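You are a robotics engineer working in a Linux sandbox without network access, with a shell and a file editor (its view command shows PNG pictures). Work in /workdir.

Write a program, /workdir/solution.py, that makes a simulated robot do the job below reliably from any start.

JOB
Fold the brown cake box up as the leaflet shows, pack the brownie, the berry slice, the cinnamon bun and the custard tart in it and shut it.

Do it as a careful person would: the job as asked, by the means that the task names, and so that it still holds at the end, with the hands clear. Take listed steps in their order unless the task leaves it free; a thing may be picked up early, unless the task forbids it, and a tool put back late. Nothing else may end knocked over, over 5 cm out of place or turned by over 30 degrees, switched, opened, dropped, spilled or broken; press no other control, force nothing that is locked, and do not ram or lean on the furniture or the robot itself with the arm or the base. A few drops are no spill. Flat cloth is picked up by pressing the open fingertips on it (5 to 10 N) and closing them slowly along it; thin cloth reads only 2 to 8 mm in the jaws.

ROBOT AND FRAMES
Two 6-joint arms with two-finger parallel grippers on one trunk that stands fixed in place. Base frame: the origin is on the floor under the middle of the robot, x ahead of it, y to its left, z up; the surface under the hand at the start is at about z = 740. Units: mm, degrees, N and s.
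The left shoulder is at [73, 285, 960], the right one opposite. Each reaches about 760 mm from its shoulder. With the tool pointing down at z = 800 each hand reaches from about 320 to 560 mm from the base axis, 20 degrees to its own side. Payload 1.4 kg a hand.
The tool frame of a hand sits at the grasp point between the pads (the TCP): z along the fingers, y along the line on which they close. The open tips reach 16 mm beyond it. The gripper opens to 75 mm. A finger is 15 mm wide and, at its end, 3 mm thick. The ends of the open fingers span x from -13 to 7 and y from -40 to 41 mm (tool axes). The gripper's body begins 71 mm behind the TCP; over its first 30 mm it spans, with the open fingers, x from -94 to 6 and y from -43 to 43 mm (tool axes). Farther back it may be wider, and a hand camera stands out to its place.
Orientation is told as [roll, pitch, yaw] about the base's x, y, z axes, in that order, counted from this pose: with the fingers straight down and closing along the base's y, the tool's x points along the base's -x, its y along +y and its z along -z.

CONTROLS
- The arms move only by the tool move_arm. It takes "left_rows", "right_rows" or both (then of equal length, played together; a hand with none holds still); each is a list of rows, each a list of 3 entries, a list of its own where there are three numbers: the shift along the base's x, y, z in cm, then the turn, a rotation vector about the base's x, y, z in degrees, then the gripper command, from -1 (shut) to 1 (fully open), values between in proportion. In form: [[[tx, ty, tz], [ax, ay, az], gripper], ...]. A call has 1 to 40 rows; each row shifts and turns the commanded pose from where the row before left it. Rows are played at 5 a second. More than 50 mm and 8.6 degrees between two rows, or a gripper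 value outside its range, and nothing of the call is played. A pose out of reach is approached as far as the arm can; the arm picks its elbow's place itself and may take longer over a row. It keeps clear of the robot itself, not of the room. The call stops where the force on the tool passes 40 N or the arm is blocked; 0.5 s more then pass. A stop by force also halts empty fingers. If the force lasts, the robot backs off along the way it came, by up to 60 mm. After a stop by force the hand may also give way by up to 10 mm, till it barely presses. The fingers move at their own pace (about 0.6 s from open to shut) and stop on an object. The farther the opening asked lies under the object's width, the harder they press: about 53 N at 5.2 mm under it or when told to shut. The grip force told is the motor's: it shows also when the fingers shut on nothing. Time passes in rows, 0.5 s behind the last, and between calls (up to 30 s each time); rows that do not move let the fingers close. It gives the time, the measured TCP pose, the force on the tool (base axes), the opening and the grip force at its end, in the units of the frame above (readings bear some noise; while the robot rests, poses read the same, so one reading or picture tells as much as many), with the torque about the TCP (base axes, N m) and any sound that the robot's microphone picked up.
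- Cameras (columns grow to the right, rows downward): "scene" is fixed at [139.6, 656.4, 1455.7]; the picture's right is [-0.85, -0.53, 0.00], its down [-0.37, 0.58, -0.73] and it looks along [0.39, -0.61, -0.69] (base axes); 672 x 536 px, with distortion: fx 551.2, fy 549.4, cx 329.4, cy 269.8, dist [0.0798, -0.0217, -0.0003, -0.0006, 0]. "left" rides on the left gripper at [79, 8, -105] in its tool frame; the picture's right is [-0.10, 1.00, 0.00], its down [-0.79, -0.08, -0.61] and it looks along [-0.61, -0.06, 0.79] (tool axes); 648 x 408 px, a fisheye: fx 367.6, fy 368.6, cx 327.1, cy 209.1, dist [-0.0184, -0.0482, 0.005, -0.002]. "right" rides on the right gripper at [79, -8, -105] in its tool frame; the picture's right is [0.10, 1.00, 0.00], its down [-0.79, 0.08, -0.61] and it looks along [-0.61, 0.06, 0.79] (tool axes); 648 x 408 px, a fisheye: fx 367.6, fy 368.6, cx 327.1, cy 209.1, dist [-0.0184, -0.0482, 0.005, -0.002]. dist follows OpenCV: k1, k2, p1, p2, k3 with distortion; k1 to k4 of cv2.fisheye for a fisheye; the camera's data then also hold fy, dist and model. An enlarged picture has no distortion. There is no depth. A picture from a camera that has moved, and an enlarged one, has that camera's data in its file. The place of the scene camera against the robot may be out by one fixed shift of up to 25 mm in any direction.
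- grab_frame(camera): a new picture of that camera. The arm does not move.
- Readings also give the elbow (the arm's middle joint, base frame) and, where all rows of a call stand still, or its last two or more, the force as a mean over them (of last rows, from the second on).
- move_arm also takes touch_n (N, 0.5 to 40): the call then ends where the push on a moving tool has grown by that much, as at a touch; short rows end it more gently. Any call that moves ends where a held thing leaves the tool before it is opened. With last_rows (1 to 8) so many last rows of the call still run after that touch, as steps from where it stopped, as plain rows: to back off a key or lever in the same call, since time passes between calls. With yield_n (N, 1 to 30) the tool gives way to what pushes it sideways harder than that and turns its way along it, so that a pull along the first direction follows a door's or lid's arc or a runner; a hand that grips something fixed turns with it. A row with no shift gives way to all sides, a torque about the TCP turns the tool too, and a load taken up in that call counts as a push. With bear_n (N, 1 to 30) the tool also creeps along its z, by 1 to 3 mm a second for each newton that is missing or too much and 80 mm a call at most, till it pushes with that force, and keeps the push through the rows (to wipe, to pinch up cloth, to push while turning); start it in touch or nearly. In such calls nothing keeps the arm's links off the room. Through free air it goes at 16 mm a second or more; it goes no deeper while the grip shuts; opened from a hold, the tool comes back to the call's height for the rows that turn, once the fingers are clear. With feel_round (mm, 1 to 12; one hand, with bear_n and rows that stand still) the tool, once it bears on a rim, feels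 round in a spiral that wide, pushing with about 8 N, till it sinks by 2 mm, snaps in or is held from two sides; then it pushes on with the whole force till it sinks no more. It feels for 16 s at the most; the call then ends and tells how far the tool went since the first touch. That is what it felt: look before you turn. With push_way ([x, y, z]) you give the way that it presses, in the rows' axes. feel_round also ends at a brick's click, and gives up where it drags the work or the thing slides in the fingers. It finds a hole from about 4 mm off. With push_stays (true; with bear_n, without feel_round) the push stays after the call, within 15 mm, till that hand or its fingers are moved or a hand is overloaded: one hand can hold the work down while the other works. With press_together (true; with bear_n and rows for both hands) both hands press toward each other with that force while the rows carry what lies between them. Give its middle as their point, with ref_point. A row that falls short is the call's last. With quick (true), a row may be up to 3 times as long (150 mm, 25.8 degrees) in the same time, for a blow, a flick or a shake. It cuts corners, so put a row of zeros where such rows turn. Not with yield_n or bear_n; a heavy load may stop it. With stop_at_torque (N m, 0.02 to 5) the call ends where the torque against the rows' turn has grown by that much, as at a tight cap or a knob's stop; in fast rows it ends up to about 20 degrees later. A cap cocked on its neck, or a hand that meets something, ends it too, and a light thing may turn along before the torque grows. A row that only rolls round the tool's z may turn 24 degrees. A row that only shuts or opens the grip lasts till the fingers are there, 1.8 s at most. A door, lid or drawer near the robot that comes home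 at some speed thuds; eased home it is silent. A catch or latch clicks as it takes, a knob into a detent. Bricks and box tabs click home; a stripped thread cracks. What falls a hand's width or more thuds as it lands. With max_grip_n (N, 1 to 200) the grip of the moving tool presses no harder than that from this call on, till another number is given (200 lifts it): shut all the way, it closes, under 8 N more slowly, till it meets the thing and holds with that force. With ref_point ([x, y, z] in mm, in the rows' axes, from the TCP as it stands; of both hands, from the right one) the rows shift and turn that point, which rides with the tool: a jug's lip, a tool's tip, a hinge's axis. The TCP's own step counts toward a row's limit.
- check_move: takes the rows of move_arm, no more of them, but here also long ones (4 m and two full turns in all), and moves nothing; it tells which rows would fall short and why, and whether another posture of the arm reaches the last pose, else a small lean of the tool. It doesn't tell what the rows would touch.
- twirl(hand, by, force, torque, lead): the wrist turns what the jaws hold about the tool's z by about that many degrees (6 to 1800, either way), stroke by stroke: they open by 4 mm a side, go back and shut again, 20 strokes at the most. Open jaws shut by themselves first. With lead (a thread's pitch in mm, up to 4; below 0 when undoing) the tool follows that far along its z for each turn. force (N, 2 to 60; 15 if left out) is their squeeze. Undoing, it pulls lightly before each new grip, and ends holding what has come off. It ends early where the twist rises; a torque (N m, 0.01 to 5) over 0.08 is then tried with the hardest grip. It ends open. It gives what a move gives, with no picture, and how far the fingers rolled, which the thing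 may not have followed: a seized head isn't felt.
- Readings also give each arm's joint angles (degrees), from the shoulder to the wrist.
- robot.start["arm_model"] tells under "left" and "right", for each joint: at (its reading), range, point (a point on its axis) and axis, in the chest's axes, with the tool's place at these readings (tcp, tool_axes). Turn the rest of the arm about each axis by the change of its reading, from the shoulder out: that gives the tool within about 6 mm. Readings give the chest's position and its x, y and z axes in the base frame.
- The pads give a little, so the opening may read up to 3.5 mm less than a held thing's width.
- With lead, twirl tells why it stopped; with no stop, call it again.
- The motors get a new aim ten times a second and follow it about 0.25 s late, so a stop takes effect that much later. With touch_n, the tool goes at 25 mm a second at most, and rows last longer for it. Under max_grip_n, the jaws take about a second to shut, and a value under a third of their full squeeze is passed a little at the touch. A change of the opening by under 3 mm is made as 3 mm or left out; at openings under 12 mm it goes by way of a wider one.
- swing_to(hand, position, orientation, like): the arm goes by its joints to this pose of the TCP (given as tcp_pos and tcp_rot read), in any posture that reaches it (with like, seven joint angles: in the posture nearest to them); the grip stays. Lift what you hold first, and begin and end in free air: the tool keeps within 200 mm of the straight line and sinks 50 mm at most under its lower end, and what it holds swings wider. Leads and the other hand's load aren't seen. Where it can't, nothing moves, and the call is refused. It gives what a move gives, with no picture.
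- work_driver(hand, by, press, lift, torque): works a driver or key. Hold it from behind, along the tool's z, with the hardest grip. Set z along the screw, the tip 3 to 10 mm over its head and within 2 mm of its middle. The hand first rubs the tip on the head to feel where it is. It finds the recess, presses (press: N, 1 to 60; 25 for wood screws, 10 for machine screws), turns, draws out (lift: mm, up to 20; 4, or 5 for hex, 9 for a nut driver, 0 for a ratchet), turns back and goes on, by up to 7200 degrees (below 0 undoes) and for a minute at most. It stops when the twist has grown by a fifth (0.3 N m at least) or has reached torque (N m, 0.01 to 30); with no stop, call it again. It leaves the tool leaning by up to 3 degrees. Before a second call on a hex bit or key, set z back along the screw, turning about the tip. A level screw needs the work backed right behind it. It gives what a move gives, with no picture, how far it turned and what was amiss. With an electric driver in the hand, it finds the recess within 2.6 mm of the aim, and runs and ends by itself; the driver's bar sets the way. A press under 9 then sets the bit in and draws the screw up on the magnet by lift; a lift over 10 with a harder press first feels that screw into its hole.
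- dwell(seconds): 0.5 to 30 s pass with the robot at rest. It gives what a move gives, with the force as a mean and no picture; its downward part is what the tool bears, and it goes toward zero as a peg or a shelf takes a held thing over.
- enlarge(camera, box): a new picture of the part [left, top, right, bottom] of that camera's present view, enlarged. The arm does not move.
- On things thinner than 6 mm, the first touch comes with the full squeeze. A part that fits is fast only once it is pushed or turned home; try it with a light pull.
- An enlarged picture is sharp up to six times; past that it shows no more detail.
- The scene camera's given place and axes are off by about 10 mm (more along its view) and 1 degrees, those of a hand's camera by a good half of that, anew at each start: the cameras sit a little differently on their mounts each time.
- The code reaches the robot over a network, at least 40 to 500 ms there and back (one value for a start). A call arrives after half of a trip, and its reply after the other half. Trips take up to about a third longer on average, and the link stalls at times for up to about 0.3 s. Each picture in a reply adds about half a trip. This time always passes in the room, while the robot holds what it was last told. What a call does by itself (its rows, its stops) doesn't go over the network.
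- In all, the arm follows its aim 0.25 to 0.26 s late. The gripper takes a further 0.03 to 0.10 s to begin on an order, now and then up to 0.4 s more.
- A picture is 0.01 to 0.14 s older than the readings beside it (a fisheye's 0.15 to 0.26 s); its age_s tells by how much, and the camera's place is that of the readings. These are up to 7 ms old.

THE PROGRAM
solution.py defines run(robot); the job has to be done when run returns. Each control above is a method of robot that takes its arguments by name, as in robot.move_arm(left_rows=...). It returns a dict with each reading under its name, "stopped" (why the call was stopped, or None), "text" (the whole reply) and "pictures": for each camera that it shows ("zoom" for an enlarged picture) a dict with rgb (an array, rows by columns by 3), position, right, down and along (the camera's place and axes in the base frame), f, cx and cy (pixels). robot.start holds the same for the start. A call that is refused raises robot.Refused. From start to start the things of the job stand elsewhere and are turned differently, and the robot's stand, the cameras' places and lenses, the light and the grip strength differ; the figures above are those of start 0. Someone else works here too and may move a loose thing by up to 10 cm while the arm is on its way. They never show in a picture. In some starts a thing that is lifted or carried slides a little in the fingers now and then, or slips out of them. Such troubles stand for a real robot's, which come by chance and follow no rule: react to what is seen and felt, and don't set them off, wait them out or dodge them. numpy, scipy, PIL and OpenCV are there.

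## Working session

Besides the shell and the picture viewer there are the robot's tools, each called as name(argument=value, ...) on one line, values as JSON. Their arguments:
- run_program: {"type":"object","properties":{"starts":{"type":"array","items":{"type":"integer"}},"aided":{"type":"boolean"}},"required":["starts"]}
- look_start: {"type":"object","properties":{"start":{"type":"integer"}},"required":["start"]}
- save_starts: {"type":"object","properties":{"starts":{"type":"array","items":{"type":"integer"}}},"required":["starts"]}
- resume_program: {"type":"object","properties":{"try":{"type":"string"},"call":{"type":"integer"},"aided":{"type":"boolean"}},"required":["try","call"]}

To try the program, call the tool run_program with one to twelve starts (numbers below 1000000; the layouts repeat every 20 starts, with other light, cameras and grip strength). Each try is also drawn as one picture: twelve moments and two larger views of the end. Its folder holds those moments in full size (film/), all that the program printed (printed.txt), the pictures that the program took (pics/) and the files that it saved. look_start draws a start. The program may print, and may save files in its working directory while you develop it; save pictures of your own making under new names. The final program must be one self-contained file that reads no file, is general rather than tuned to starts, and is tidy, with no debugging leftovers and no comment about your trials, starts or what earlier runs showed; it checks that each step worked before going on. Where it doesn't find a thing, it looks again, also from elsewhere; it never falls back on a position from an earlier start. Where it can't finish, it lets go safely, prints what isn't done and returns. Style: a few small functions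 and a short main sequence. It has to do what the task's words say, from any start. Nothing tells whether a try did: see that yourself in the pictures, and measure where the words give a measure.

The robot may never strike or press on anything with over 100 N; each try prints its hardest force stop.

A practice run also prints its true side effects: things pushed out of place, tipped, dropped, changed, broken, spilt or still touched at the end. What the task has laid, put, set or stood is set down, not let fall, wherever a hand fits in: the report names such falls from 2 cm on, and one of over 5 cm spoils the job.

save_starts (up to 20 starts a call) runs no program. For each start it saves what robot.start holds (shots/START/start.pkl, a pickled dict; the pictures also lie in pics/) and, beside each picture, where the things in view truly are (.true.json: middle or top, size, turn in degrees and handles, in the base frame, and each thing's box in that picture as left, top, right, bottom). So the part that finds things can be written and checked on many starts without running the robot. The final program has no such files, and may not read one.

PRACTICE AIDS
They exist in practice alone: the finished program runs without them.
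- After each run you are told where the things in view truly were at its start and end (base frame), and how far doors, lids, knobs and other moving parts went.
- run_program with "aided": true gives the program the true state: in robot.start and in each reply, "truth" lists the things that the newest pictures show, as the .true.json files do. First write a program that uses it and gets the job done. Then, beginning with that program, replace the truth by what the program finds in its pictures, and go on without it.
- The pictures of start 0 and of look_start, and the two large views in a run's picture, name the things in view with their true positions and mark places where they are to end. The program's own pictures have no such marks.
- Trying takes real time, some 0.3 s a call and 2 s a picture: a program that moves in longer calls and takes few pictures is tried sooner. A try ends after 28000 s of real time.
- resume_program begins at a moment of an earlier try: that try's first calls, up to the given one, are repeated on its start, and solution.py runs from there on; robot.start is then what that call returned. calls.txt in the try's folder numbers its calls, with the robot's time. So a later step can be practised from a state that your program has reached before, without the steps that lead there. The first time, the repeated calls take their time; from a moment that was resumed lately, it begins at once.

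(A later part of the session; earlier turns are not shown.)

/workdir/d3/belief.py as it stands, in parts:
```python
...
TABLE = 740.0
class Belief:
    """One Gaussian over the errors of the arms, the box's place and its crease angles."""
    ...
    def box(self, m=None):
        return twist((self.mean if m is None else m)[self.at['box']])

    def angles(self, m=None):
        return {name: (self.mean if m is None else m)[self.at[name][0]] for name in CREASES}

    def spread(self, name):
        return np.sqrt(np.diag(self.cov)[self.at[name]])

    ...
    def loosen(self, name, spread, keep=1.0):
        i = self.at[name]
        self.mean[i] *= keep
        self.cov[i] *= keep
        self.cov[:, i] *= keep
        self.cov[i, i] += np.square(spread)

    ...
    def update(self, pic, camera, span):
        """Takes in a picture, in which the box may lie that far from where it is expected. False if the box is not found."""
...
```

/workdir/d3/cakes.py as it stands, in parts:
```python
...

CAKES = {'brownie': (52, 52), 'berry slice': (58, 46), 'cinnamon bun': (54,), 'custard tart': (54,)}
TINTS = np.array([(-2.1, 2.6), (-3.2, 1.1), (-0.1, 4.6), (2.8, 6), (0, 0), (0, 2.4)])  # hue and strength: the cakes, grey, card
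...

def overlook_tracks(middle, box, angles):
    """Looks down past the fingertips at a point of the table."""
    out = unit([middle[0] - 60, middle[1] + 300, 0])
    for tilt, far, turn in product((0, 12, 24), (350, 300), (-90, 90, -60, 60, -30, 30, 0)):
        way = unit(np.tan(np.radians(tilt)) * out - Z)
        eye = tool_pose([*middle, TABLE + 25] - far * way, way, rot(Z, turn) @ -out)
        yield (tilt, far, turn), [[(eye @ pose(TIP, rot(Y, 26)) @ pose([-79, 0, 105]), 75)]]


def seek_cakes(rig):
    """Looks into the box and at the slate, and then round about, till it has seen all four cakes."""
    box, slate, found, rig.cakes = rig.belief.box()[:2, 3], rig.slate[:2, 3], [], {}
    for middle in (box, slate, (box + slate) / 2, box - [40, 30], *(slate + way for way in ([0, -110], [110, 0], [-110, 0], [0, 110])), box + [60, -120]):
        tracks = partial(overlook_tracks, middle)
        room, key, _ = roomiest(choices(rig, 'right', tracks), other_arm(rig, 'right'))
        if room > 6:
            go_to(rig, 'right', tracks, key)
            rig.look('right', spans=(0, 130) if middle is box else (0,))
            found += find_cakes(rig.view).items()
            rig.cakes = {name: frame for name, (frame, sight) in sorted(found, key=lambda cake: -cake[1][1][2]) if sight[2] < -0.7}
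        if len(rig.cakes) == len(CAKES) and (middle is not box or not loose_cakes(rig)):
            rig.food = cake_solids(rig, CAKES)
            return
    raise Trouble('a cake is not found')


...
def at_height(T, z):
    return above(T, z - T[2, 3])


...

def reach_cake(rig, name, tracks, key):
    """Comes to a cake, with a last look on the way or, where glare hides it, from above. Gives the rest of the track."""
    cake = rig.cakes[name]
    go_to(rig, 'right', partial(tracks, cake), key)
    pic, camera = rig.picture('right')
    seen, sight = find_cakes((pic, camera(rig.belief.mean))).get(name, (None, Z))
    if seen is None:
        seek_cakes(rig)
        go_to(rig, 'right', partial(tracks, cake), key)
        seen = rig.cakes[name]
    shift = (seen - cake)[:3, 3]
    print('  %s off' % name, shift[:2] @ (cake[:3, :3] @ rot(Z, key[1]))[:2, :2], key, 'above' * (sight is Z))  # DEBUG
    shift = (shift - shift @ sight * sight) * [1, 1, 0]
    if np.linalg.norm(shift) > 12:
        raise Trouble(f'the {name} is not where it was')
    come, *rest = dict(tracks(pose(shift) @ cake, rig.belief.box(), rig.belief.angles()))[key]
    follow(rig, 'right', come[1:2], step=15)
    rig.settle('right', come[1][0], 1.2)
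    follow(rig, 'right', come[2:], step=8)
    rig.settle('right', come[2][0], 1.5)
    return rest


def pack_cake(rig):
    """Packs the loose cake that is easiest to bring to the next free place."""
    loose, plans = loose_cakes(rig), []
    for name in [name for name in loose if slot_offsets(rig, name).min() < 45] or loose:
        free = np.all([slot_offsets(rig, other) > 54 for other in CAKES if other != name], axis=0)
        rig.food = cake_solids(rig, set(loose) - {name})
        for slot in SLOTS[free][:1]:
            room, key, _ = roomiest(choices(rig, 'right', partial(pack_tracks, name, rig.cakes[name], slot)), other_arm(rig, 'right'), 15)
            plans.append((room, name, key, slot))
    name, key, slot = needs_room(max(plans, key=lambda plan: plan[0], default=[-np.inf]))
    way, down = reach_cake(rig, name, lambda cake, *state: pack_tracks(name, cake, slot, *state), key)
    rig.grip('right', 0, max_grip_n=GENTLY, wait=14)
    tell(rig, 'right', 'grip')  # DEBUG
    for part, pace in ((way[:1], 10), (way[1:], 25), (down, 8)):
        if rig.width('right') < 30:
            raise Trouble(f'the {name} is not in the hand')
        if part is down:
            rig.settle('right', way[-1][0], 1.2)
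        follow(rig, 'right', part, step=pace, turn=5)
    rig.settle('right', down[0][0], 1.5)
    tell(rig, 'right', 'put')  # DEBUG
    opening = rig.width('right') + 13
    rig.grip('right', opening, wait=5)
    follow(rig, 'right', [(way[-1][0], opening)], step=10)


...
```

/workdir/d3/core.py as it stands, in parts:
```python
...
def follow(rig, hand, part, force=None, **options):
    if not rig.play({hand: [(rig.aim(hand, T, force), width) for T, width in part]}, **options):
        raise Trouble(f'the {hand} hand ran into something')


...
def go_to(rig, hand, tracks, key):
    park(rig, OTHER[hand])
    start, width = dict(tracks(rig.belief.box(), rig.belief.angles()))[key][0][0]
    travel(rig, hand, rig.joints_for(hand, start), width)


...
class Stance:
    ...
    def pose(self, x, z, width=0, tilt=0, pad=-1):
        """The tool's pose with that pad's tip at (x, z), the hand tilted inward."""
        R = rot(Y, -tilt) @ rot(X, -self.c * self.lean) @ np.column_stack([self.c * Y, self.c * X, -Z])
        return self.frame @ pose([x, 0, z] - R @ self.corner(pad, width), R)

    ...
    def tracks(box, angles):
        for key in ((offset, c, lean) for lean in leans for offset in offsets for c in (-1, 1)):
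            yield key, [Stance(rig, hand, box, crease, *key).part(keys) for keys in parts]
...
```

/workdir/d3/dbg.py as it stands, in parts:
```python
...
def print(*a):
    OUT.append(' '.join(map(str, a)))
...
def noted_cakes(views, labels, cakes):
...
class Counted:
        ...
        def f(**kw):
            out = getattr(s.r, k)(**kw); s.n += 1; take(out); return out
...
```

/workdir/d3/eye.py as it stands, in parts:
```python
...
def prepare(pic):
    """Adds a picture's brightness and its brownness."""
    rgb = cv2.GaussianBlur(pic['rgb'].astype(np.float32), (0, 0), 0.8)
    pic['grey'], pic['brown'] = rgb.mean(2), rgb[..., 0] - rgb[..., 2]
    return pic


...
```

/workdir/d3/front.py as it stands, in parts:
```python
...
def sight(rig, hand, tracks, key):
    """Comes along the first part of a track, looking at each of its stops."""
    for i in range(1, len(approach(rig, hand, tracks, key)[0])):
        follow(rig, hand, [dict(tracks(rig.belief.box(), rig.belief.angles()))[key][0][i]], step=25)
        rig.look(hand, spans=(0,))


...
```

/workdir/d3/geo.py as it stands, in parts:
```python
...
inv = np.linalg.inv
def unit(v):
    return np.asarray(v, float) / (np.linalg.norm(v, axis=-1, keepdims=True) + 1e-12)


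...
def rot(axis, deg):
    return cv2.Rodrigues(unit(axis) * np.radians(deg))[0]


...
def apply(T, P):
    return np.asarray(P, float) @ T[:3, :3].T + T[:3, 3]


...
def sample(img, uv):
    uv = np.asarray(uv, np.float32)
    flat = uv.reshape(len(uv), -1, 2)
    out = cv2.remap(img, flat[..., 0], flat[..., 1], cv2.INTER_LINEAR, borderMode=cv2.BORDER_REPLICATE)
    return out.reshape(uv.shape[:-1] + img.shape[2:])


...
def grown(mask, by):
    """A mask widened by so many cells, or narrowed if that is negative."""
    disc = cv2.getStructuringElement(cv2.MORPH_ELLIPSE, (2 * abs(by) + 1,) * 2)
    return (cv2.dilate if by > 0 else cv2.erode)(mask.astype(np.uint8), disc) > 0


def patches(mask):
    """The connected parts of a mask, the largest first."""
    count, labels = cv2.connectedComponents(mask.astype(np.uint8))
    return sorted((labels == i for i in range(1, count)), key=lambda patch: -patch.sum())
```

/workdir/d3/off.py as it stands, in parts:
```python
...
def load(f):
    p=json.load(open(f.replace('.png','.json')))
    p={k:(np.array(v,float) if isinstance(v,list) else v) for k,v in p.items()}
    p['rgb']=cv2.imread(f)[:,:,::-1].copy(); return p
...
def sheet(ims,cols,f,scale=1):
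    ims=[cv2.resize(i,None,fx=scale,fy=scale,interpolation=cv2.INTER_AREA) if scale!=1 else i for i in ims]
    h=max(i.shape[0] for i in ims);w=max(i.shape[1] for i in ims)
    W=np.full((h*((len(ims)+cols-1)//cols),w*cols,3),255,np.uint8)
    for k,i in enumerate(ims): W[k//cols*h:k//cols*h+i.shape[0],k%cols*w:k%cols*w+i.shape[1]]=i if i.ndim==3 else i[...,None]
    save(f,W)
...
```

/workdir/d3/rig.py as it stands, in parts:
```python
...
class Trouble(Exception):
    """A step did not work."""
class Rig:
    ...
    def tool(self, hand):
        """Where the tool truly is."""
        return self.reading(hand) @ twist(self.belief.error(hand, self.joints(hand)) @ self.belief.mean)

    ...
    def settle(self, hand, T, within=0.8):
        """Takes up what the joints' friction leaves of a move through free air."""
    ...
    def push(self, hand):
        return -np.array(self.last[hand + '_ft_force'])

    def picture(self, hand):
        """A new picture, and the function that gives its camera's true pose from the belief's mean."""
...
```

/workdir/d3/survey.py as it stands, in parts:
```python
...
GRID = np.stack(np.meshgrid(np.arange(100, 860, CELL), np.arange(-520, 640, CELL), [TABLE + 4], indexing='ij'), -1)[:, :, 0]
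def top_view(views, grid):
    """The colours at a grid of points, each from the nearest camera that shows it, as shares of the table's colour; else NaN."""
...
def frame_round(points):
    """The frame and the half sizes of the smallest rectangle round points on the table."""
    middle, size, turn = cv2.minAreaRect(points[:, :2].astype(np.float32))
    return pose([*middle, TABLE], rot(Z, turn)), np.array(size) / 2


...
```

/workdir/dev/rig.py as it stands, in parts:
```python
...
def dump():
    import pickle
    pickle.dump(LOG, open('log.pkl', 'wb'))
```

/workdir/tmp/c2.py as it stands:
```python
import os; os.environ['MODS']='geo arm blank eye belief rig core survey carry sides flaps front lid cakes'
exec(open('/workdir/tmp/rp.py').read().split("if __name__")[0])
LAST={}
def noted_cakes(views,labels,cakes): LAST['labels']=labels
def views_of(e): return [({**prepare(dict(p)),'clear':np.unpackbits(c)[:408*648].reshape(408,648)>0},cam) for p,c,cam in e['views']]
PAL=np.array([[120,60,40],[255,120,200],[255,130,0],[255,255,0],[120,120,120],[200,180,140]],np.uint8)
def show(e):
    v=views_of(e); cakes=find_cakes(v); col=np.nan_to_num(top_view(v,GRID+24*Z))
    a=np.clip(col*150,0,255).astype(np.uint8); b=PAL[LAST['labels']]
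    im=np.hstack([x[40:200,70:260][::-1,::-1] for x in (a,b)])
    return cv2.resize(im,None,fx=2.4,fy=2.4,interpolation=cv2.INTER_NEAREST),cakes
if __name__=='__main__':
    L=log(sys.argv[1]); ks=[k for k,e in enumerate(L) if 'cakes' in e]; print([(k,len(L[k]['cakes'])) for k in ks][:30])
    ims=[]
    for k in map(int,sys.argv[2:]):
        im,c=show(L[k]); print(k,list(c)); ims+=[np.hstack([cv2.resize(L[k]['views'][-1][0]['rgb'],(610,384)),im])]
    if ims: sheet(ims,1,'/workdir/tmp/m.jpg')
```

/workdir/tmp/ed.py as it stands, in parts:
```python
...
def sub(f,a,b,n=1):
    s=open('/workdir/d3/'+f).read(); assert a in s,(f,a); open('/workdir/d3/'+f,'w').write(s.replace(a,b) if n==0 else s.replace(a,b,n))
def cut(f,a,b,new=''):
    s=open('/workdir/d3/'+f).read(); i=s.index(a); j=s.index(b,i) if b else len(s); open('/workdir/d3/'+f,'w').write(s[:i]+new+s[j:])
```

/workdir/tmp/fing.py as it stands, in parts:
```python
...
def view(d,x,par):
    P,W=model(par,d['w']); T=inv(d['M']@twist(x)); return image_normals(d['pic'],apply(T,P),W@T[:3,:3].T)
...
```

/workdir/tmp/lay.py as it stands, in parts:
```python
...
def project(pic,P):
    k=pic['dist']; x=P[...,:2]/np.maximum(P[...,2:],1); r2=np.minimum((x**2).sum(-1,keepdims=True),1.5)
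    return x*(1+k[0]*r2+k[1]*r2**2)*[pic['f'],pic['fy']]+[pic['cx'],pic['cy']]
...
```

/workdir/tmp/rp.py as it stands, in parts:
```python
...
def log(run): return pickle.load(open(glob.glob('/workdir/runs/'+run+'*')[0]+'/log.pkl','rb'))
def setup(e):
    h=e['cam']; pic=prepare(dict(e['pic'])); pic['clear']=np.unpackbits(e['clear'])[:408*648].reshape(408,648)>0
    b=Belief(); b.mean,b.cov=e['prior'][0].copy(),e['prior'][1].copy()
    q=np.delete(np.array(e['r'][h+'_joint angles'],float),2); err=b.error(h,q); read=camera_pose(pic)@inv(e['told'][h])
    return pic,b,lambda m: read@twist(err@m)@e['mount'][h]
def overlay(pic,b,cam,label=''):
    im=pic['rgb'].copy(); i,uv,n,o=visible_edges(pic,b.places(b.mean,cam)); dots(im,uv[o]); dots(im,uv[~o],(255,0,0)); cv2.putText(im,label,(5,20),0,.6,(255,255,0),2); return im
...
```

View /tmp/m.png

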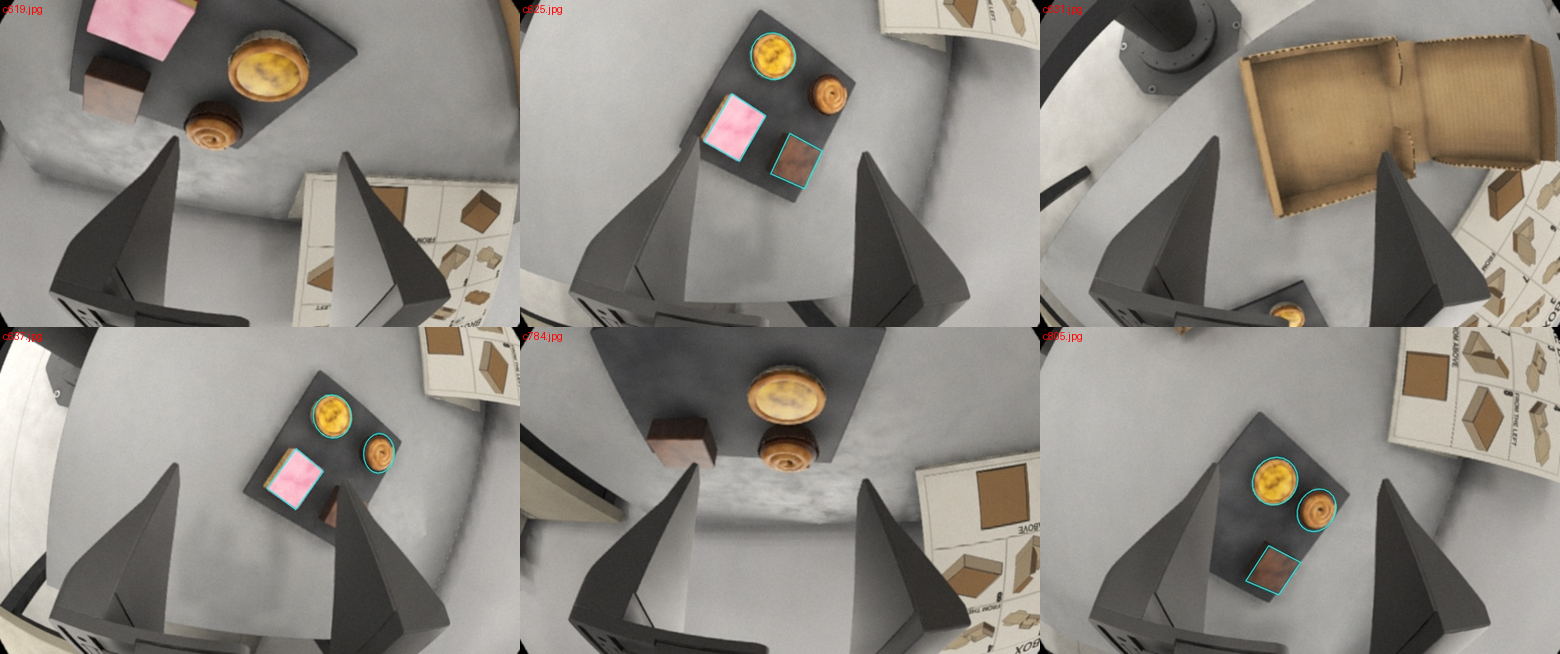

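```bash
cd /workdir; cat > tmp/c5.py <<'E'
exec(open("/workdir/tmp/c2.py").read().rsplit("if __name__",1)[0])
data=[]
for d in sorted(glob.glob('/workdir/runs/0[678]*')):
    try: L=pickle.load(open(d+'/log.pkl','rb'))
    except Exception: continue
    mean=None; n=0
    for k,e in enumerate(L):
        if 'pic' in e: mean=e['mean']
        if 'cakes' in e and 'true' in e and mean is not None and n<22:
            n+=1; data.append((d.split('/')[-1],k,e['views'][-1],{c:e['true'][c] for c in CAKES if c in e['true']},mean,e['true'].get('box')))
print(len(data),sorted({d[0] for d in data}))
pickle.dump(data,open('/workdir/tmp/cakedata.pkl','wb'))
E
python3 tmp/c5.py; cat > tmp/c6.py <<'E'
exec(open("/workdir/tmp/c2.py").read().rsplit("if __name__",1)[0])
data=pickle.load(open('/workdir/tmp/cakedata.pkl','rb')); S={}
for run,k,(p,c,cam),true,mean,tb in data:
    v=({**p,'clear':np.unpackbits(c)[:408*648].reshape(408,648)>0},cam); col=top_view([v],GRID+24*Z)
    b=Belief(); b.mean=mean; box=b.box()
    def add(key,m):
        x=col[m]
        if np.isfinite(x).all() and len(x): S.setdefault(key,[]).append([*np.percentile((x[:,0]-x[:,1])/np.maximum(x[:,0]-x[:,2],.02),[10,50,90]),*np.percentile(1-x[:,2]/x[:,0],[10,50,90])])
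    for n,t in true.items():
        P=np.array(t['centre'],float); s=unit(P-cam[:3,3]); inb=np.abs(apply(inv(box),P)[:2]).max()<80
        add((n,'box' if inb else 'low' if s[2]>-.72 else 'top'),np.linalg.norm(GRID[...,:2]-P[:2],axis=2)<14)
    if tb and all(np.abs(apply(inv(box),np.array(t['centre'],float))[:2]).max()>80 for t in true.values()): add(('card',''),np.abs(apply(inv(box),GRID)[...,:2]).max(2)<72)
np.set_printoptions(precision=2)
for k in sorted(S): a=np.array(S[k]); print(k,len(a),'hue',np.percentile(a[:,0],5).round(2),np.percentile(a[:,1],[3,50,97]),np.percentile(a[:,2],95).round(2),'sat',np.percentile(a[:,3],5).round(2),np.percentile(a[:,4],[3,50,97]),np.percentile(a[:,5],95).round(2))
E
python3 tmp/c6.py
```

```text
186 ['077_start25', '078_start25', '079_start25', '083_start40', '085_start42', '085_start44', '085_start46', '085_start54', '085_start57', '085_start59']
('berry slice', 'box') 17 hue 0.45 [0.49 1.34 1.42] 1.45 sat 0.11 [0.13 0.19 0.39] 0.42
('berry slice', 'low') 25 hue 0.39 [0.41 1.42 1.85] 2.07 sat 0.04 [0.05 0.08 0.2 ] 0.23
('berry slice', 'top') 73 hue 1.36 [1.4  1.48 1.85] 1.95 sat 0.07 [0.09 0.17 0.2 ] 0.23
('brownie', 'box') 30 hue 0.53 [0.59 0.68 0.69] 0.71 sat 0.36 [0.39 0.42 0.48] 0.5
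('brownie', 'low') 19 hue 0.65 [0.66 0.71 0.89] 0.97 sat 0.12 [0.14 0.21 0.47] 0.48
('brownie', 'top') 55 hue 0.66 [0.68 0.69 0.71] 0.75 sat 0.3 [0.33 0.41 0.45] 0.47
('card', '') 7 hue 0.4 [0.43 0.45 0.45] 0.48 sat 0.38 [0.39 0.4  0.4 ] 0.41
('cinnamon bun', 'box') 50 hue 0.41 [0.47 0.48 0.52] 0.7 sat 0.37 [0.55 0.61 0.63] 0.67
('cinnamon bun', 'low') 5 hue 0.43 [0.48 0.5  0.52] 0.68 sat 0.41 [0.58 0.59 0.61] 0.65
('cinnamon bun', 'top') 27 hue 0.4 [0.45 0.48 0.52] 0.59 sat 0.45 [0.57 0.59 0.62] 0.65
('custard tart', 'box') 23 hue 0.22 [0.29 0.31 0.4 ] 0.5 sat 0.37 [0.62 0.74 0.77] 0.8
('custard tart', 'low') 12 hue 0.22 [0.28 0.34 0.39] 0.48 sat 0.27 [0.43 0.61 0.74] 0.78
('custard tart', 'top') 58 hue 0.2 [0.25 0.31 0.35] 0.46 sat 0.51 [0.6  0.74 0.77] 0.8
```

```bash
cd /workdir; cp d3/cakes.py tmp/cakes_old.py; cat tmp/ed.py; python3 - <<'E'
exec(open('tmp/ed.py').read())
s=open('d3/cakes.py').read()
a=s.index("CAKES = {"); b=s.index("def overlook_tracks")
new='''CAKES = {'brownie': (52, 52), 'berry slice': (58, 46), 'cinnamon bun': (50,), 'custard tart': (54,)}
HUES = {'brownie': (0.57, 1), 'berry slice': (1, 99), 'cinnamon bun': (0.1, 0.57), 'custard tart': (0.1, 0.57)}
SLOTS = np.array([(-35, 36), (35, 36), (-35, -32), (35, -32)])
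LEANS = (25, 30, 20, 35, 40, 44, 10, 0)
FOOT, CARRIED, GENTLY = TABLE + 7, TABLE + 63, 3


def cake_colours(view):
    """At the height of the cakes' tops: the redness, a hue that glare does not change (0 for grey), and what may be card."""
    red, green, blue = np.moveaxis(top_view([view], GRID + 24 * Z), 2, 0)
    hue = np.nan_to_num((red - green) / np.maximum(red - blue, 0.01)) * (green < 0.945 * red)
    return red, hue, (hue < 0.57) & (blue > 0.5 * red)


def cake_near(colours, name, near, box):
    """The frame under the cake that lies about that point, with x along its longer side; None if it is not there."""
    (red, hue, card), (low, high), off = colours, HUES[name], np.linalg.norm(GRID - near, axis=2)
    top = (hue > low) & (hue <= high) & (off < 30 + 10 * len(CAKES[name])) & (red > 0.6 * np.median(red[off < 15]))
    top = grown(grown(top & ~(card & (np.abs(apply(inv(box), near)[:2]).max() < 125)), 1), -2)
    if top.any() and np.isfinite(red[off < 24]).all():
        frame, half = frame_round(GRID[patches(top)[0]])
        if np.abs(np.sort(2 * half + 9) - sorted(CAKES[name])).max() < 13:
            return at_height(frame, FOOT) @ pose(R=rot(Z, 90 * (half[1] > half[0])))


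def find_cakes(view, box):
    """The name and the frame of each cake in a picture."""
    _, hue, card = colours = cake_colours(view)
    yellow = cv2.blur(((hue > 0.1) & (hue < 0.37) & ~card).astype(float), (13, 13)) > 0.2
    for (name, (low, high)), where in zip(HUES.items(), (1, 1, ~yellow, yellow)):
        share = cv2.blur(((hue > low) & (hue <= high) & ~card).astype(float), (13, 13)) * where
        frame = cake_near(colours, name, GRID[np.unravel_index(share.argmax(), share.shape)], box)
        if share.max() > 0.6 and frame is not None:
            yield name, frame


'''
open('d3/cakes.py','w').write(s[:a]+new+s[b:])
E
cat > tmp/c7.py <<'E'
exec(open("/workdir/tmp/c2.py").read().rsplit("if __name__",1)[0])
G={}; G.update(globals()); exec(open('/workdir/tmp/cakes_old.py').read(),G)
data=pickle.load(open('/workdir/tmp/cakedata.pkl','rb')); S={}; miss=[]
for i,(run,k,(p,c,cam),true,mean,tb) in enumerate(data):
    v=({**p,'clear':np.unpackbits(c)[:408*648].reshape(408,648)>0},cam); b=Belief(); b.mean=mean; box=b.box()
    old={n:f for n,(f,s) in G['find_cakes'](v).items()}; new=dict(find_cakes(v,box)); col=cake_colours(v)
    for n,t in true.items():
        P=np.array(t['centre'],float); s=unit(P-cam[:3,3]); inb=np.abs(apply(inv(box),P)[:2]).max()<80
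        near=cake_near(col,n,np.r_[P[:2],744],box); vis=np.isfinite(col[0][np.linalg.norm(GRID[...,:2]-P[:2],axis=2)<30]).all()
        h=unit(s*[1,1,0]); R=np.array([h,np.cross(Z,h)])
        E=[np.full(2,np.nan) if f is None else R@(f[:3,3]-P) for f in (old.get(n),new.get(n),near)]
        if vis: S.setdefault((n,'box' if inb else 'low' if s[2]>-.72 else 'top'),[]).append(E)
        if vis and (near is None or n not in new) or np.abs(E[1]).max()>15: miss.append((i,run,k,n[:3],'box'*int(inb),round(s[2],2),*[e.round() for e in E]))
for k in sorted(S): a=np.array(S[k]); print(k,len(a),*['| %d %s±%s'%(np.isfinite(a[:,j,0]).sum(),np.nanmean(a[:,j],0).round(1),np.nanstd(a[:,j],0).round(1)) for j in range(3)])
for m in miss[:40]: print(*m)
E
python3 tmp/c7.py 2>&1 | grep -v Warn
```

```text
import re
def sub(f,a,b,n=1):
    s=open('/workdir/d3/'+f).read(); assert a in s,(f,a); open('/workdir/d3/'+f,'w').write(s.replace(a,b) if n==0 else s.replace(a,b,n))
def cut(f,a,b,new=''):
    s=open('/workdir/d3/'+f).read(); i=s.index(a); j=s.index(b,i) if b else len(s); open('/workdir/d3/'+f,'w').write(s[:i]+new+s[j:])
('berry slice', 'box') 17 | 15 [ 0.8 -3.4]±[ 3.  10.1] | 15 [ 0.6 -3.4]±[ 3. 10.] | 15 [ 0.5 -3.4]±[ 3.  10.1]
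('berry slice', 'low') 23 | 11 [-1.7 -3.3]±[4.4 9.6] | 13 [ 1.5 -3. ]±[5.7 8.2] | 13 [ 1.5 -3. ]±[5.7 8.2]
('berry slice', 'top') 62 | 59 [0.9 0.8]±[4.1 6.1] | 62 [1.4 1. ]±[4.2 6. ] | 62 [1.4 1. ]±[4.2 6. ]
('brownie', 'box') 26 | 26 [-1.4 -3.5]±[7.8 7.9] | 25 [-1.5 -3.9]±[8. 8.] | 26 [-1.6 -3.8]±[7.5 7.9]
('brownie', 'low') 18 | 9 [ 3.2 -2.3]±[6.2 7.8] | 14 [ 1.7 -1.3]±[3.8 6.9] | 17 [ 2.8 -1.3]±[5.1 7.3]
('brownie', 'top') 54 | 54 [0.7 0.7]±[4.  6.5] | 54 [1.1 0.8]±[4.1 6.6] | 54 [1.1 0.8]±[4.  6.6]
('cinnamon bun', 'box') 49 | 46 [-3.2 -2.2]±[8.3 9.8] | 48 [-3.  -2.7]±[7.2 9.8] | 47 [-1.9 -2.3]±[4.2 9.4]
('cinnamon bun', 'low') 5 | 2 [-1.9 -3. ]±[8.9 5.2] | 5 [ 0.3 -3.1]±[7.2 4.6] | 5 [ 0.3 -3.1]±[7.2 4.6]
('cinnamon bun', 'top') 27 | 15 [-0.8 -1.1]±[5.8 6.2] | 27 [1.  0.9]±[4.3 6.3] | 27 [1.  0.9]±[4.3 6.2]
('custard tart', 'box') 20 | 20 [-1.8  2.1]±[7.4 7.5] | 20 [-1.5  1.9]±[7.3 7.4] | 20 [-0.8  2.2]±[5.3 7.4]
('custard tart', 'low') 7 | 4 [-6.3 -3.7]±[2.2 7.8] | 4 [-6.5 -3.4]±[2.6 8.5] | 7 [-2.7 -5.8]±[5.1 7. ]
('custard tart', 'top') 55 | 55 [-0.8  0.9]±[5.1 5.6] | 55 [0.5 0.8]±[4.8 5.6] | 55 [0.6 0.8]±[4.8 5.7]
4 077_start25 16 ber  -0.57 [nan nan] [nan nan] [nan nan]
7 077_start25 38 ber  -0.5 [nan nan] [nan nan] [nan nan]
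7 077_start25 38 cin box -0.77 [nan nan] [-299. -172.] [nan nan]
10 077_start25 47 ber  -0.5 [nan nan] [nan nan] [nan nan]
15 077_start25 62 ber  -0.5 [nan nan] [nan nan] [nan nan]
18 077_start25 71 ber  -0.5 [nan nan] [nan nan] [nan nan]
21 077_start25 80 ber  -0.5 [nan nan] [nan nan] [nan nan]
24 078_start25 10 ber  -0.58 [nan nan] [nan nan] [nan nan]
27 078_start25 38 ber  -0.51 [nan nan] [nan nan] [nan nan]
32 078_start25 63 bro box -0.37 [-12.   2.] [nan nan] [-9.  1.]
40 078_start25 99 cin box -0.84 [nan nan] [-69.  16.] [nan nan]
46 079_start25 10 ber  -0.5 [nan nan] [nan nan] [nan nan]
49 079_start25 32 ber  -0.51 [nan nan] [nan nan] [nan nan]
49 079_start25 32 cin box -0.78 [nan nan] [-298. -175.] [nan nan]
109 085_start44 606 cin box -0.86 [ -4. -19.] [ -5. -19.] [ -5. -18.]
111 085_start44 611 bro  -0.69 [11. -8.] [nan nan] [12. -9.]
112 085_start44 627 bro box -0.86 [  3. -16.] [  3. -16.] [  3. -17.]
112 085_start44 627 cin box -0.86 [ -5. -19.] [ -6. -19.] [ -4. -18.]
115 085_start44 649 bro box -0.86 [  3. -15.] [  3. -16.] [  3. -16.]
115 085_start44 649 ber box -0.94 [ -2. -18.] [ -2. -18.] [ -2. -18.]
115 085_start44 649 cin box -0.86 [ -3. -20.] [ -4. -20.] [ -4. -18.]
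117 085_start44 654 bro box -0.34 [-35.  -8.] [-37.  -8.] [-34.  -9.]
117 085_start44 654 ber box -0.36 [nan nan] [nan nan] [nan nan]
117 085_start44 654 cin box -0.32 [-43.  -9.] [-41. -10.] [nan nan]
118 085_start44 673 bro box -0.86 [  4. -16.] [  4. -16.] [  4. -16.]
118 085_start44 673 ber box -0.94 [ -3. -18.] [ -3. -18.] [ -3. -18.]
118 085_start44 673 cin box -0.87 [ -4. -21.] [ -5. -19.] [ -3. -19.]
118 085_start44 673 cus box -0.93 [  7. -16.] [  6. -15.] [  6. -14.]
129 085_start46 638 bro  -0.71 [-4.  2.] [nan nan] [nan nan]
129 085_start46 638 cin box -0.32 [-22.   8.] [-16.   8.] [-14.   6.]
129 085_start46 638 cus box -0.32 [-27.   9.] [-27.   8.] [-15.   8.]
132 085_start46 657 cin box -0.51 [nan nan] [nan nan] [nan nan]
143 085_start54 474 cus  -0.56 [nan nan] [nan nan] [ -2. -11.]
146 085_start54 498 cin box -0.86 [ -7. -14.] [ -7. -15.] [ -7. -15.]
149 085_start54 519 cin box -0.87 [ -7. -15.] [ -6. -17.] [ -7. -15.]
151 085_start54 524 cus  -0.53 [nan nan] [nan nan] [ 5. -7.]
152 085_start54 548 bro box -0.86 [  2. -14.] [  2. -15.] [  2. -15.]
152 085_start54 548 cin box -0.86 [ -7. -15.] [ -6. -17.] [ -6. -16.]
154 085_start54 553 cus  -0.51 [nan nan] [nan nan] [  3. -10.]
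155 085_start54 556 cin box -0.86 [ -7. -15.] [ -7. -16.] [ -6. -13.]
```

```bash
cd /workdir; cat > tmp/c8.py <<'E'
exec(open("/workdir/tmp/c2.py").read().rsplit("if __name__",1)[0])
data=pickle.load(open('/workdir/tmp/cakedata.pkl','rb')); ims=[]
for i in map(int,sys.argv[1:]):
    run,k,(p,c,cam),true,mean,tb=data[i]
    v=({**p,'clear':np.unpackbits(c)[:408*648].reshape(408,648)>0},cam); b=Belief(); b.mean=mean; box=b.box()
    red,hue,card=cake_colours(v); lab=np.where(hue<.1,4,np.where(card,5,np.digitize(hue,[.37,.57,1])*-1+3)); lab=np.array([1,0,2,3,4,5])[lab]
    uv=project(p,apply(inv(cam),GRID+24*Z)); im=p['rgb'].copy(); im2=im//2
    ok=np.isfinite(red)
    for (x,y),l in zip(uv[ok],lab[ok]):
        if l<4: cv2.circle(im2,(int(x),int(y)),2,PAL[l].tolist(),-1)
    ims.append(np.hstack([im[:300,100:560],im2[:300,100:560]]))
    if tb: print(i,box[:2,3].round(),tb['centre'])
sheet(ims,2,'/workdir/tmp/m.jpg')
E
python3 tmp/c8.py 4 7 40 143 129 115
```

```text
4 [417.  93.] [418.0, 92.0, 741.0]
7 [417.  93.] [418.0, 92.0, 741.0]
40 [416.  97.] [418.0, 93.0, 741.0]
143 [416.  99.] [404.0, 104.0, 741.0]
129 [411. 138.] [415.0, 135.0, 741.0]
115 [415. 106.] [397.0, 112.0, 741.0]
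```

View /workdir/tmp/m.jpg

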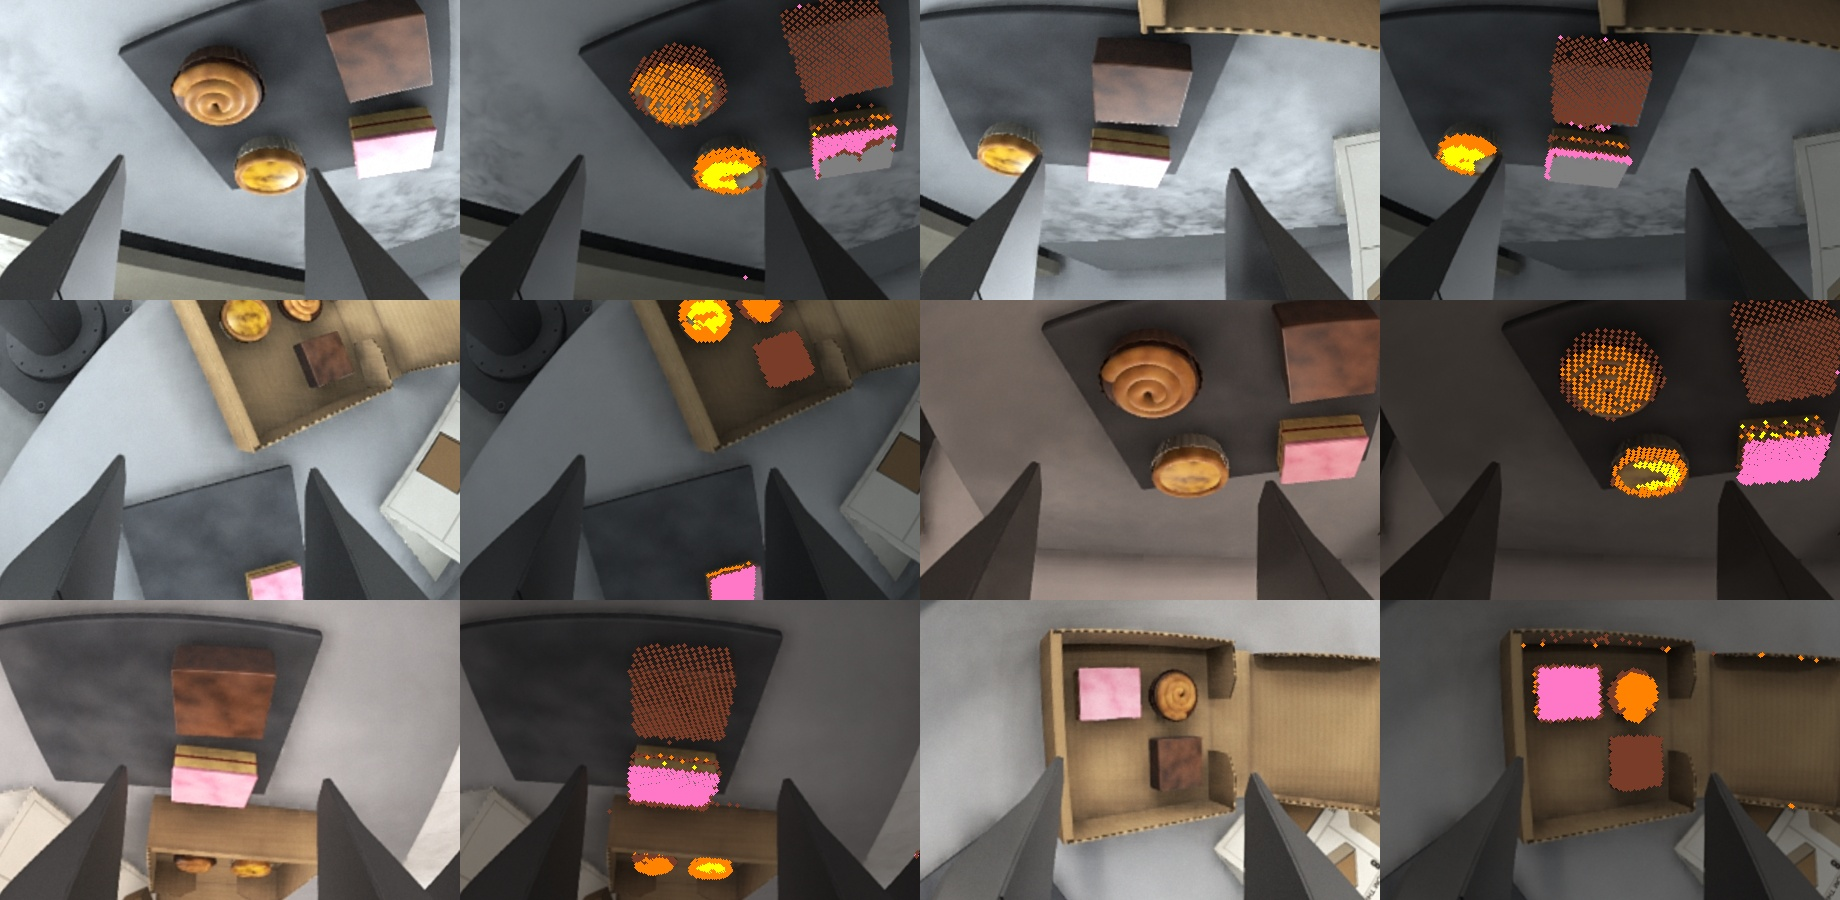

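```bash
cd /workdir; python3 - <<'E'
exec(open('tmp/ed.py').read())
cut('cakes.py','def cake_colours','def overlook_tracks','''def cake_colours(view):
    """At the height of the cakes' tops: the redness; a hue that glare does not change, 0 for grey; and what may be card."""
    (pic, camera), grid = view, GRID + 24 * Z
    red, green, blue = np.moveaxis(top_view([view], grid), 2, 0)
    hue = np.nan_to_num((red - green) / np.maximum(red - blue, 0.01)) * (green < 0.945 * red)
    hue[(sample(pic['grey'], project(pic, apply(inv(camera), grid))) > 243) & (blue > 0.8 * red)] = 1.4  # icing, in glare
    return red, hue, (hue < 0.57) & (blue > 0.5 * red)


def cake_top(colours, name, near, box):
    """Where, about that point, the colours are those of a cake's top."""
    (red, hue, card), (low, high), off = colours, HUES[name], np.linalg.norm(GRID - near, axis=2)
    top = (hue > low) & (hue <= high) & (off < 30 + 10 * len(CAKES[name])) & (red > 0.6 * np.median(red[off < 15]))
    return grown(grown(top & ~(card & (np.abs(apply(inv(box), near)[:2]).max() < 125)), 1), -2)


def peak(score):
    return GRID[score > 0.97 * score.max() - 1e-6].mean(0)


def find_cakes(view, box):
    """For each cake that a picture shows well: how steeply it is seen, its name, and the frame under it with x along its longer side."""
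    red, hue, card = colours = cake_colours(view)
    yellow = grown(cv2.blur(((hue > 0.1) & (hue < 0.37) & ~card).astype(float), (13, 13)) > 0.25, 3)
    for (name, (low, high)), where in zip(HUES.items(), (1, 1, ~yellow, yellow)):
        share = cv2.blur(((hue > low) & (hue <= high) & ~card).astype(float), (13, 13)) * where
        near = GRID[np.unravel_index(share.argmax(), share.shape)]
        top, steep = cake_top(colours, name, near, box), unit(view[1][:3, 3] - near - 24 * Z)[2]
        if share.max() > 0.6 and steep > 0.7 and top.any() and np.isfinite(red[np.linalg.norm(GRID - near, axis=2) < 28]).all():
            frame, half = frame_round(GRID[patches(top)[0]])
            if np.abs(np.sort(2 * half + 9) - sorted(CAKES[name])).max() < 13:
                yield steep, name, at_height(frame, FOOT) @ pose(R=rot(Z, 90 * (half[1] > half[0])))


def cake_shift(view, name, cake, box):
    """How far a cake lies from this frame, told by the flanks and the far side of its top; None if it is not about there."""
    size, away = np.array(CAKES[name]) / 2 - 3, unit((cake - view[1])[:3, 3] * [1, 1, 0])
    P = GRID[:33, :33] - GRID[16, 16]
    out = np.linalg.norm(P, axis=2) - size if len(size) == 1 else (np.abs(P @ cake[:3, :2]) - size).max(2)
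    face, rim = out < 0, (out > 0) & (out < 10) & (P @ away > -10)
    score = cv2.filter2D(cake_top(cake_colours(view), name, cake[:3, 3], box).astype(float), -1, face / face.sum() - rim / rim.sum())
    if score.max() > 0.35:
        return (GRID[score > score.max() - 0.05].mean(0) - cake[:3, 3]) * [1, 1, 0]


''')
cut('cakes.py','def peak','def find_cakes')
E
cat > tmp/c7.py <<'E'
exec(open("/workdir/tmp/c2.py").read().rsplit("if __name__",1)[0])
data=pickle.load(open('/workdir/tmp/cakedata.pkl','rb')); S={}; miss=[]
for i,(run,k,(p,c,cam),true,mean,tb) in enumerate(data):
    v=(prepare({**p,'clear':np.unpackbits(c)[:408*648].reshape(408,648)>0}),cam); b=Belief(); b.mean=mean; box=b.box()
    new={n:f for s,n,f in find_cakes(v,box)}; col=cake_colours(v)
    for n,t in true.items():
        P=np.array(t['centre'],float); inb=np.abs(apply(inv(box),P)[:2]).max()<90
        if inb: P[:2]+=box[:2,3]-tb['centre'][:2]
        s=unit(P-cam[:3,3]); vis=np.isfinite(col[0][np.linalg.norm(GRID[...,:2]-P[:2],axis=2)<30]).all()
        h=unit(s*[1,1,0]); R=np.array([h,np.cross(Z,h)]); C=pose([*P[:2],FOOT],rot(Z,t['yaw']))
        f=lambda x: np.full(2,np.nan) if x is None else R@x
        E=[f(new[n][:3,3]-P if n in new else None)]+[f(cake_shift(v,n,pose(d@R)@C,box)) if vis and s[2]<-.45 else f(None) for d in np.array([[0,0],[25,0],[-25,0],[0,20]])]
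        if vis and s[2]<-.45: S.setdefault((n[:3],'box' if inb else 'low' if s[2]>-.72 else 'top'),[]).append(E)
        if vis and s[2]<-.45 and (not np.abs(E[1]).max()<14 or n not in new and s[2]<-.74) or np.abs(E[0]).max()>15: miss.append((i,run,k,n[:3],'box'*int(inb),round(s[2],2),*[e.round() for e in E[:2]]))
for k in sorted(S): a=np.array(S[k]); print(*k,len(a),*['| %d %s±%s'%(np.isfinite(a[:,j,0]).sum(),np.nanmean(a[:,j],0).round(),np.nanstd(a[:,j],0).round()) for j in range(5)])
for m in miss[:40]: print(*m)
E
python3 tmp/c7.py 2>&1 | grep -v "Warn\|nanvar\|for k in"
```

```text
ber box 14 | 14 [-2.  0.]±[1. 1.] | 14 [4. 0.]±[1. 1.] | 14 [-20.  -0.]±[1. 1.] | 14 [27.  0.]±[2. 1.] | 14 [  4. -18.]±[1. 1.]
ber low 23 | 0 [nan nan]±[nan nan] | 23 [8. 0.]±[4. 7.] | 22 [-17.  -0.]±[4. 6.] | 23 [30. -1.]±[4. 5.] | 23 [  7. -19.]±[4. 6.]
ber top 62 | 59 [1. 1.]±[4. 6.] | 62 [8. 2.]±[4. 6.] | 44 [-16.   2.]±[4. 7.] | 62 [29.  1.]±[3. 5.] | 62 [  7. -16.]±[5. 5.]
bro box 23 | 23 [-3. -0.]±[1. 1.] | 23 [-2.  0.]±[1. 1.] | 20 [-26.   0.]±[1. 1.] | 23 [22.  0.]±[1. 1.] | 23 [ -2. -20.]±[2. 1.]
bro low 18 | 0 [nan nan]±[nan nan] | 18 [ 4. -1.]±[5. 7.] | 18 [-21.  -1.]±[4. 7.] | 18 [22. -0.]±[2. 7.] | 18 [  4. -20.]±[4. 6.]
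bro top 54 | 52 [1. 1.]±[4. 6.] | 54 [2. 1.]±[4. 7.] | 54 [-22.   1.]±[4. 6.] | 52 [24.  1.]±[2. 6.] | 54 [  2. -18.]±[4. 6.]
cin box 44 | 43 [-4.  1.]±[2. 2.] | 44 [-3.  1.]±[3. 2.] | 43 [-22.   1.]±[1. 1.] | 44 [20.  1.]±[2. 2.] | 44 [ -3. -18.]±[2. 1.]
cin low 5 | 1 [-0. -1.]±[0. 0.] | 5 [ 1. -3.]±[7. 5.] | 5 [-20.  -3.]±[4. 4.] | 4 [21. -1.]±[4. 3.] | 5 [  1. -20.]±[7. 3.]
cin top 27 | 26 [1. 1.]±[4. 6.] | 27 [1. 1.]±[5. 6.] | 27 [-20.   0.]±[3. 6.] | 27 [22.  0.]±[3. 5.] | 27 [  1. -18.]±[4. 4.]
cus box 20 | 20 [-3.  1.]±[1. 1.] | 20 [-3.  1.]±[1. 1.] | 20 [-21.   1.]±[1. 1.] | 20 [20.  1.]±[1. 1.] | 18 [ -2. -18.]±[1. 0.]
cus low 7 | 2 [-7. -5.]±[3. 8.] | 7 [-0. -6.]±[5. 7.] | 7 [-19.  -5.]±[2. 6.] | 7 [16. -5.]±[1. 6.] | 7 [ -1. -20.]±[3. 4.]
cus top 55 | 55 [0. 1.]±[5. 6.] | 55 [1. 1.]±[5. 6.] | 55 [-19.   0.]±[3. 5.] | 54 [20.  1.]±[2. 4.] | 55 [  1. -16.]±[4. 3.]
24 078_start25 10 bro  -0.76 [nan nan] [-0. -1.]
54 079_start25 64 ber  -0.74 [nan nan] [10. -0.]
61 083_start40 471 ber  -0.85 [8. 3.] [16.  7.]
63 083_start40 476 cin  -0.75 [nan nan] [-4.  9.]
65 083_start40 482 ber  -0.85 [nan nan] [14.  9.]
70 083_start40 509 ber  -0.85 [nan nan] [17. 10.]
105 085_start44 580 ber  -0.92 [13. -5.] [18. -5.]
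111 085_start44 611 bro  -0.69 [nan nan] [ 14. -10.]
111 085_start44 611 ber  -0.51 [nan nan] [17. -3.]
114 085_start44 632 ber  -0.71 [nan nan] [  1. -14.]
132 085_start46 657 cin box -0.51 [nan nan] [-17.  -1.]
140 085_start54 466 ber  -0.78 [ 9. -4.] [14. -6.]
159 085_start57 461 ber  -0.94 [10.  6.] [17.  5.]
160 085_start57 463 bro  -0.56 [nan nan] [14. -3.]
162 085_start57 485 ber  -0.94 [11.  6.] [17.  6.]
165 085_start57 515 ber  -0.94 [11.  5.] [17.  5.]
166 085_start57 517 ber  -0.74 [9. 3.] [17.  4.]
```

```bash
cd /workdir; python3 - <<'E'
exec(open('tmp/ed.py').read())
sub('cakes.py',"""            found += find_cakes(rig.view).items()
            rig.cakes = {name: frame for name, (frame, sight) in sorted(found, key=lambda cake: -cake[1][1][2]) if sight[2] < -0.7}
""","""            found += find_cakes(rig.view, rig.belief.box())
            rig.cakes = {name: frame for _, name, frame in sorted(found, key=lambda cake: cake[0])}
            noted_cakes([rig.view], None, rig.cakes)  # DEBUG
""")
cut('cakes.py','def reach_cake','def pack_cake(','''def reach_cake(rig, name, tracks, key):
    """Comes to a cake, with a last look from just over it. Gives the rest of the track."""
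    cake, state = rig.cakes[name], (rig.belief.box(), rig.belief.angles())
    go_to(rig, 'right', partial(tracks, cake), key)
    follow(rig, 'right', dict(tracks(cake, *state))[key][0][1:2], step=15, wait=2)
    pic, camera = rig.picture('right')
    shift, across = cake_shift((pic, camera(rig.belief.mean)), name, cake, state[0]), rig.tool('right')[:3, 1]
    noted_cakes([(pic, camera(rig.belief.mean))], None, {name: cake}); print('  %s off' % name, None if shift is None else shift[:2] @ (cake[:3, :3] @ rot(Z, key[1]))[:2, :2], key)  # DEBUG
    if shift is None or np.linalg.norm(shift) > 18 or abs(shift @ across) > 13:
        raise Trouble(f'the {name} is not where it was')
    come, *rest = dict(tracks(pose((shift + shift @ across * across) / 2) @ cake, *state))[key]
    rig.settle('right', come[1][0], 1.2)
    follow(rig, 'right', come[2:], step=8)
    if rig.push('right')[2] < -8:
        raise Trouble('a finger has come down on something')
    rig.settle('right', come[2][0], 1.5)
    return rest


''')
E
cat > tmp/r1.py <<'E'
exec(open('/workdir/tmp/rp.py').read().split("if __name__")[0])
L=log('085_start51'); ims=[]
for k,e in enumerate(L):
    if 'pic' in e and 395<k<470 and not e['span']:
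        out=[]
        for by in (0,3,6):
            pic,b,cam=setup(e)
            for c in ('back','lid'): b.loosen(c,by)
            ok=b.update(pic,cam,0); A=b.angles(); out+=['| %d %d/%d %.0f±%.1f %.0f±%.1f'%(ok,*b.score,A['back'],b.spread('back')[0],A['lid'],b.spread('lid')[0])]
            if k in(433,448) and by in(0,6): ims.append(overlay(pic,b,cam,'%d %d'%(k,by)))
        print(k,e['cam'][0],[round(e['true'][c]['now']) for c in('back','lid')],*out)
if ims: sheet(ims,2,'/workdir/tmp/a.png')
E
python3 tmp/r1.py
```

```text
402 l [38, 50] | 1 204/254 31±0.7 51±0.7 | 1 204/254 31±0.7 51±0.7 | 1 204/255 31±0.7 51±0.7
404 l [38, 50] | 1 197/244 31±0.6 50±0.6 | 1 205/245 31±0.8 50±0.8 | 1 206/245 31±0.8 51±0.8
411 l [38, 50] | 1 186/240 30±0.7 50±0.8 | 1 187/240 30±0.7 50±0.8 | 1 189/244 30±0.8 50±0.9
413 l [38, 50] | 1 179/248 30±0.6 50±0.6 | 1 183/248 31±0.9 49±0.9 | 1 185/248 31±0.9 48±0.9
420 l [38, 48] | 1 172/196 28±0.8 48±0.9 | 1 176/195 29±0.8 48±0.9 | 1 170/196 29±0.8 48±1.0
422 l [38, 48] | 1 202/244 28±0.6 49±0.7 | 1 205/244 27±0.8 49±1.0 | 1 205/244 27±0.8 49±1.0
435 l [28, 48] | 0 30/101 27±0.6 49±0.7 | 1 49/92 29±2.2 50±2.1 | 1 49/90 27±2.4 54±2.5
441 l [34, 47] | 1 152/255 28±0.6 48±0.7 | 1 202/249 33±0.8 48±0.9 | 0 37/141 28±6.0 49±6.0
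444 r [34, 47] | 1 123/190 28±0.6 48±0.7 | 1 165/192 34±1.0 47±1.4 | 1 162/191 35±1.2 45±1.6
451 l [33, 47] | 0 47/109 28±0.5 48±0.6 | 1 78/79 33±1.4 48±1.4 | 1 78/79 35±1.5 46±1.5
457 l [34, 47] | 1 136/241 29±0.5 48±0.6 | 1 217/268 32±0.7 49±0.7 | 1 219/269 34±0.7 47±0.7
460 r [34, 47] | 1 122/182 29±0.5 47±0.6 | 1 156/184 34±1.0 47±1.4 | 1 156/183 35±1.3 45±1.8
467 l [34, 47] | 0 33/112 29±0.5 48±0.6 | 1 79/81 34±1.3 46±1.3 | 1 78/81 36±1.5 44±1.4
```

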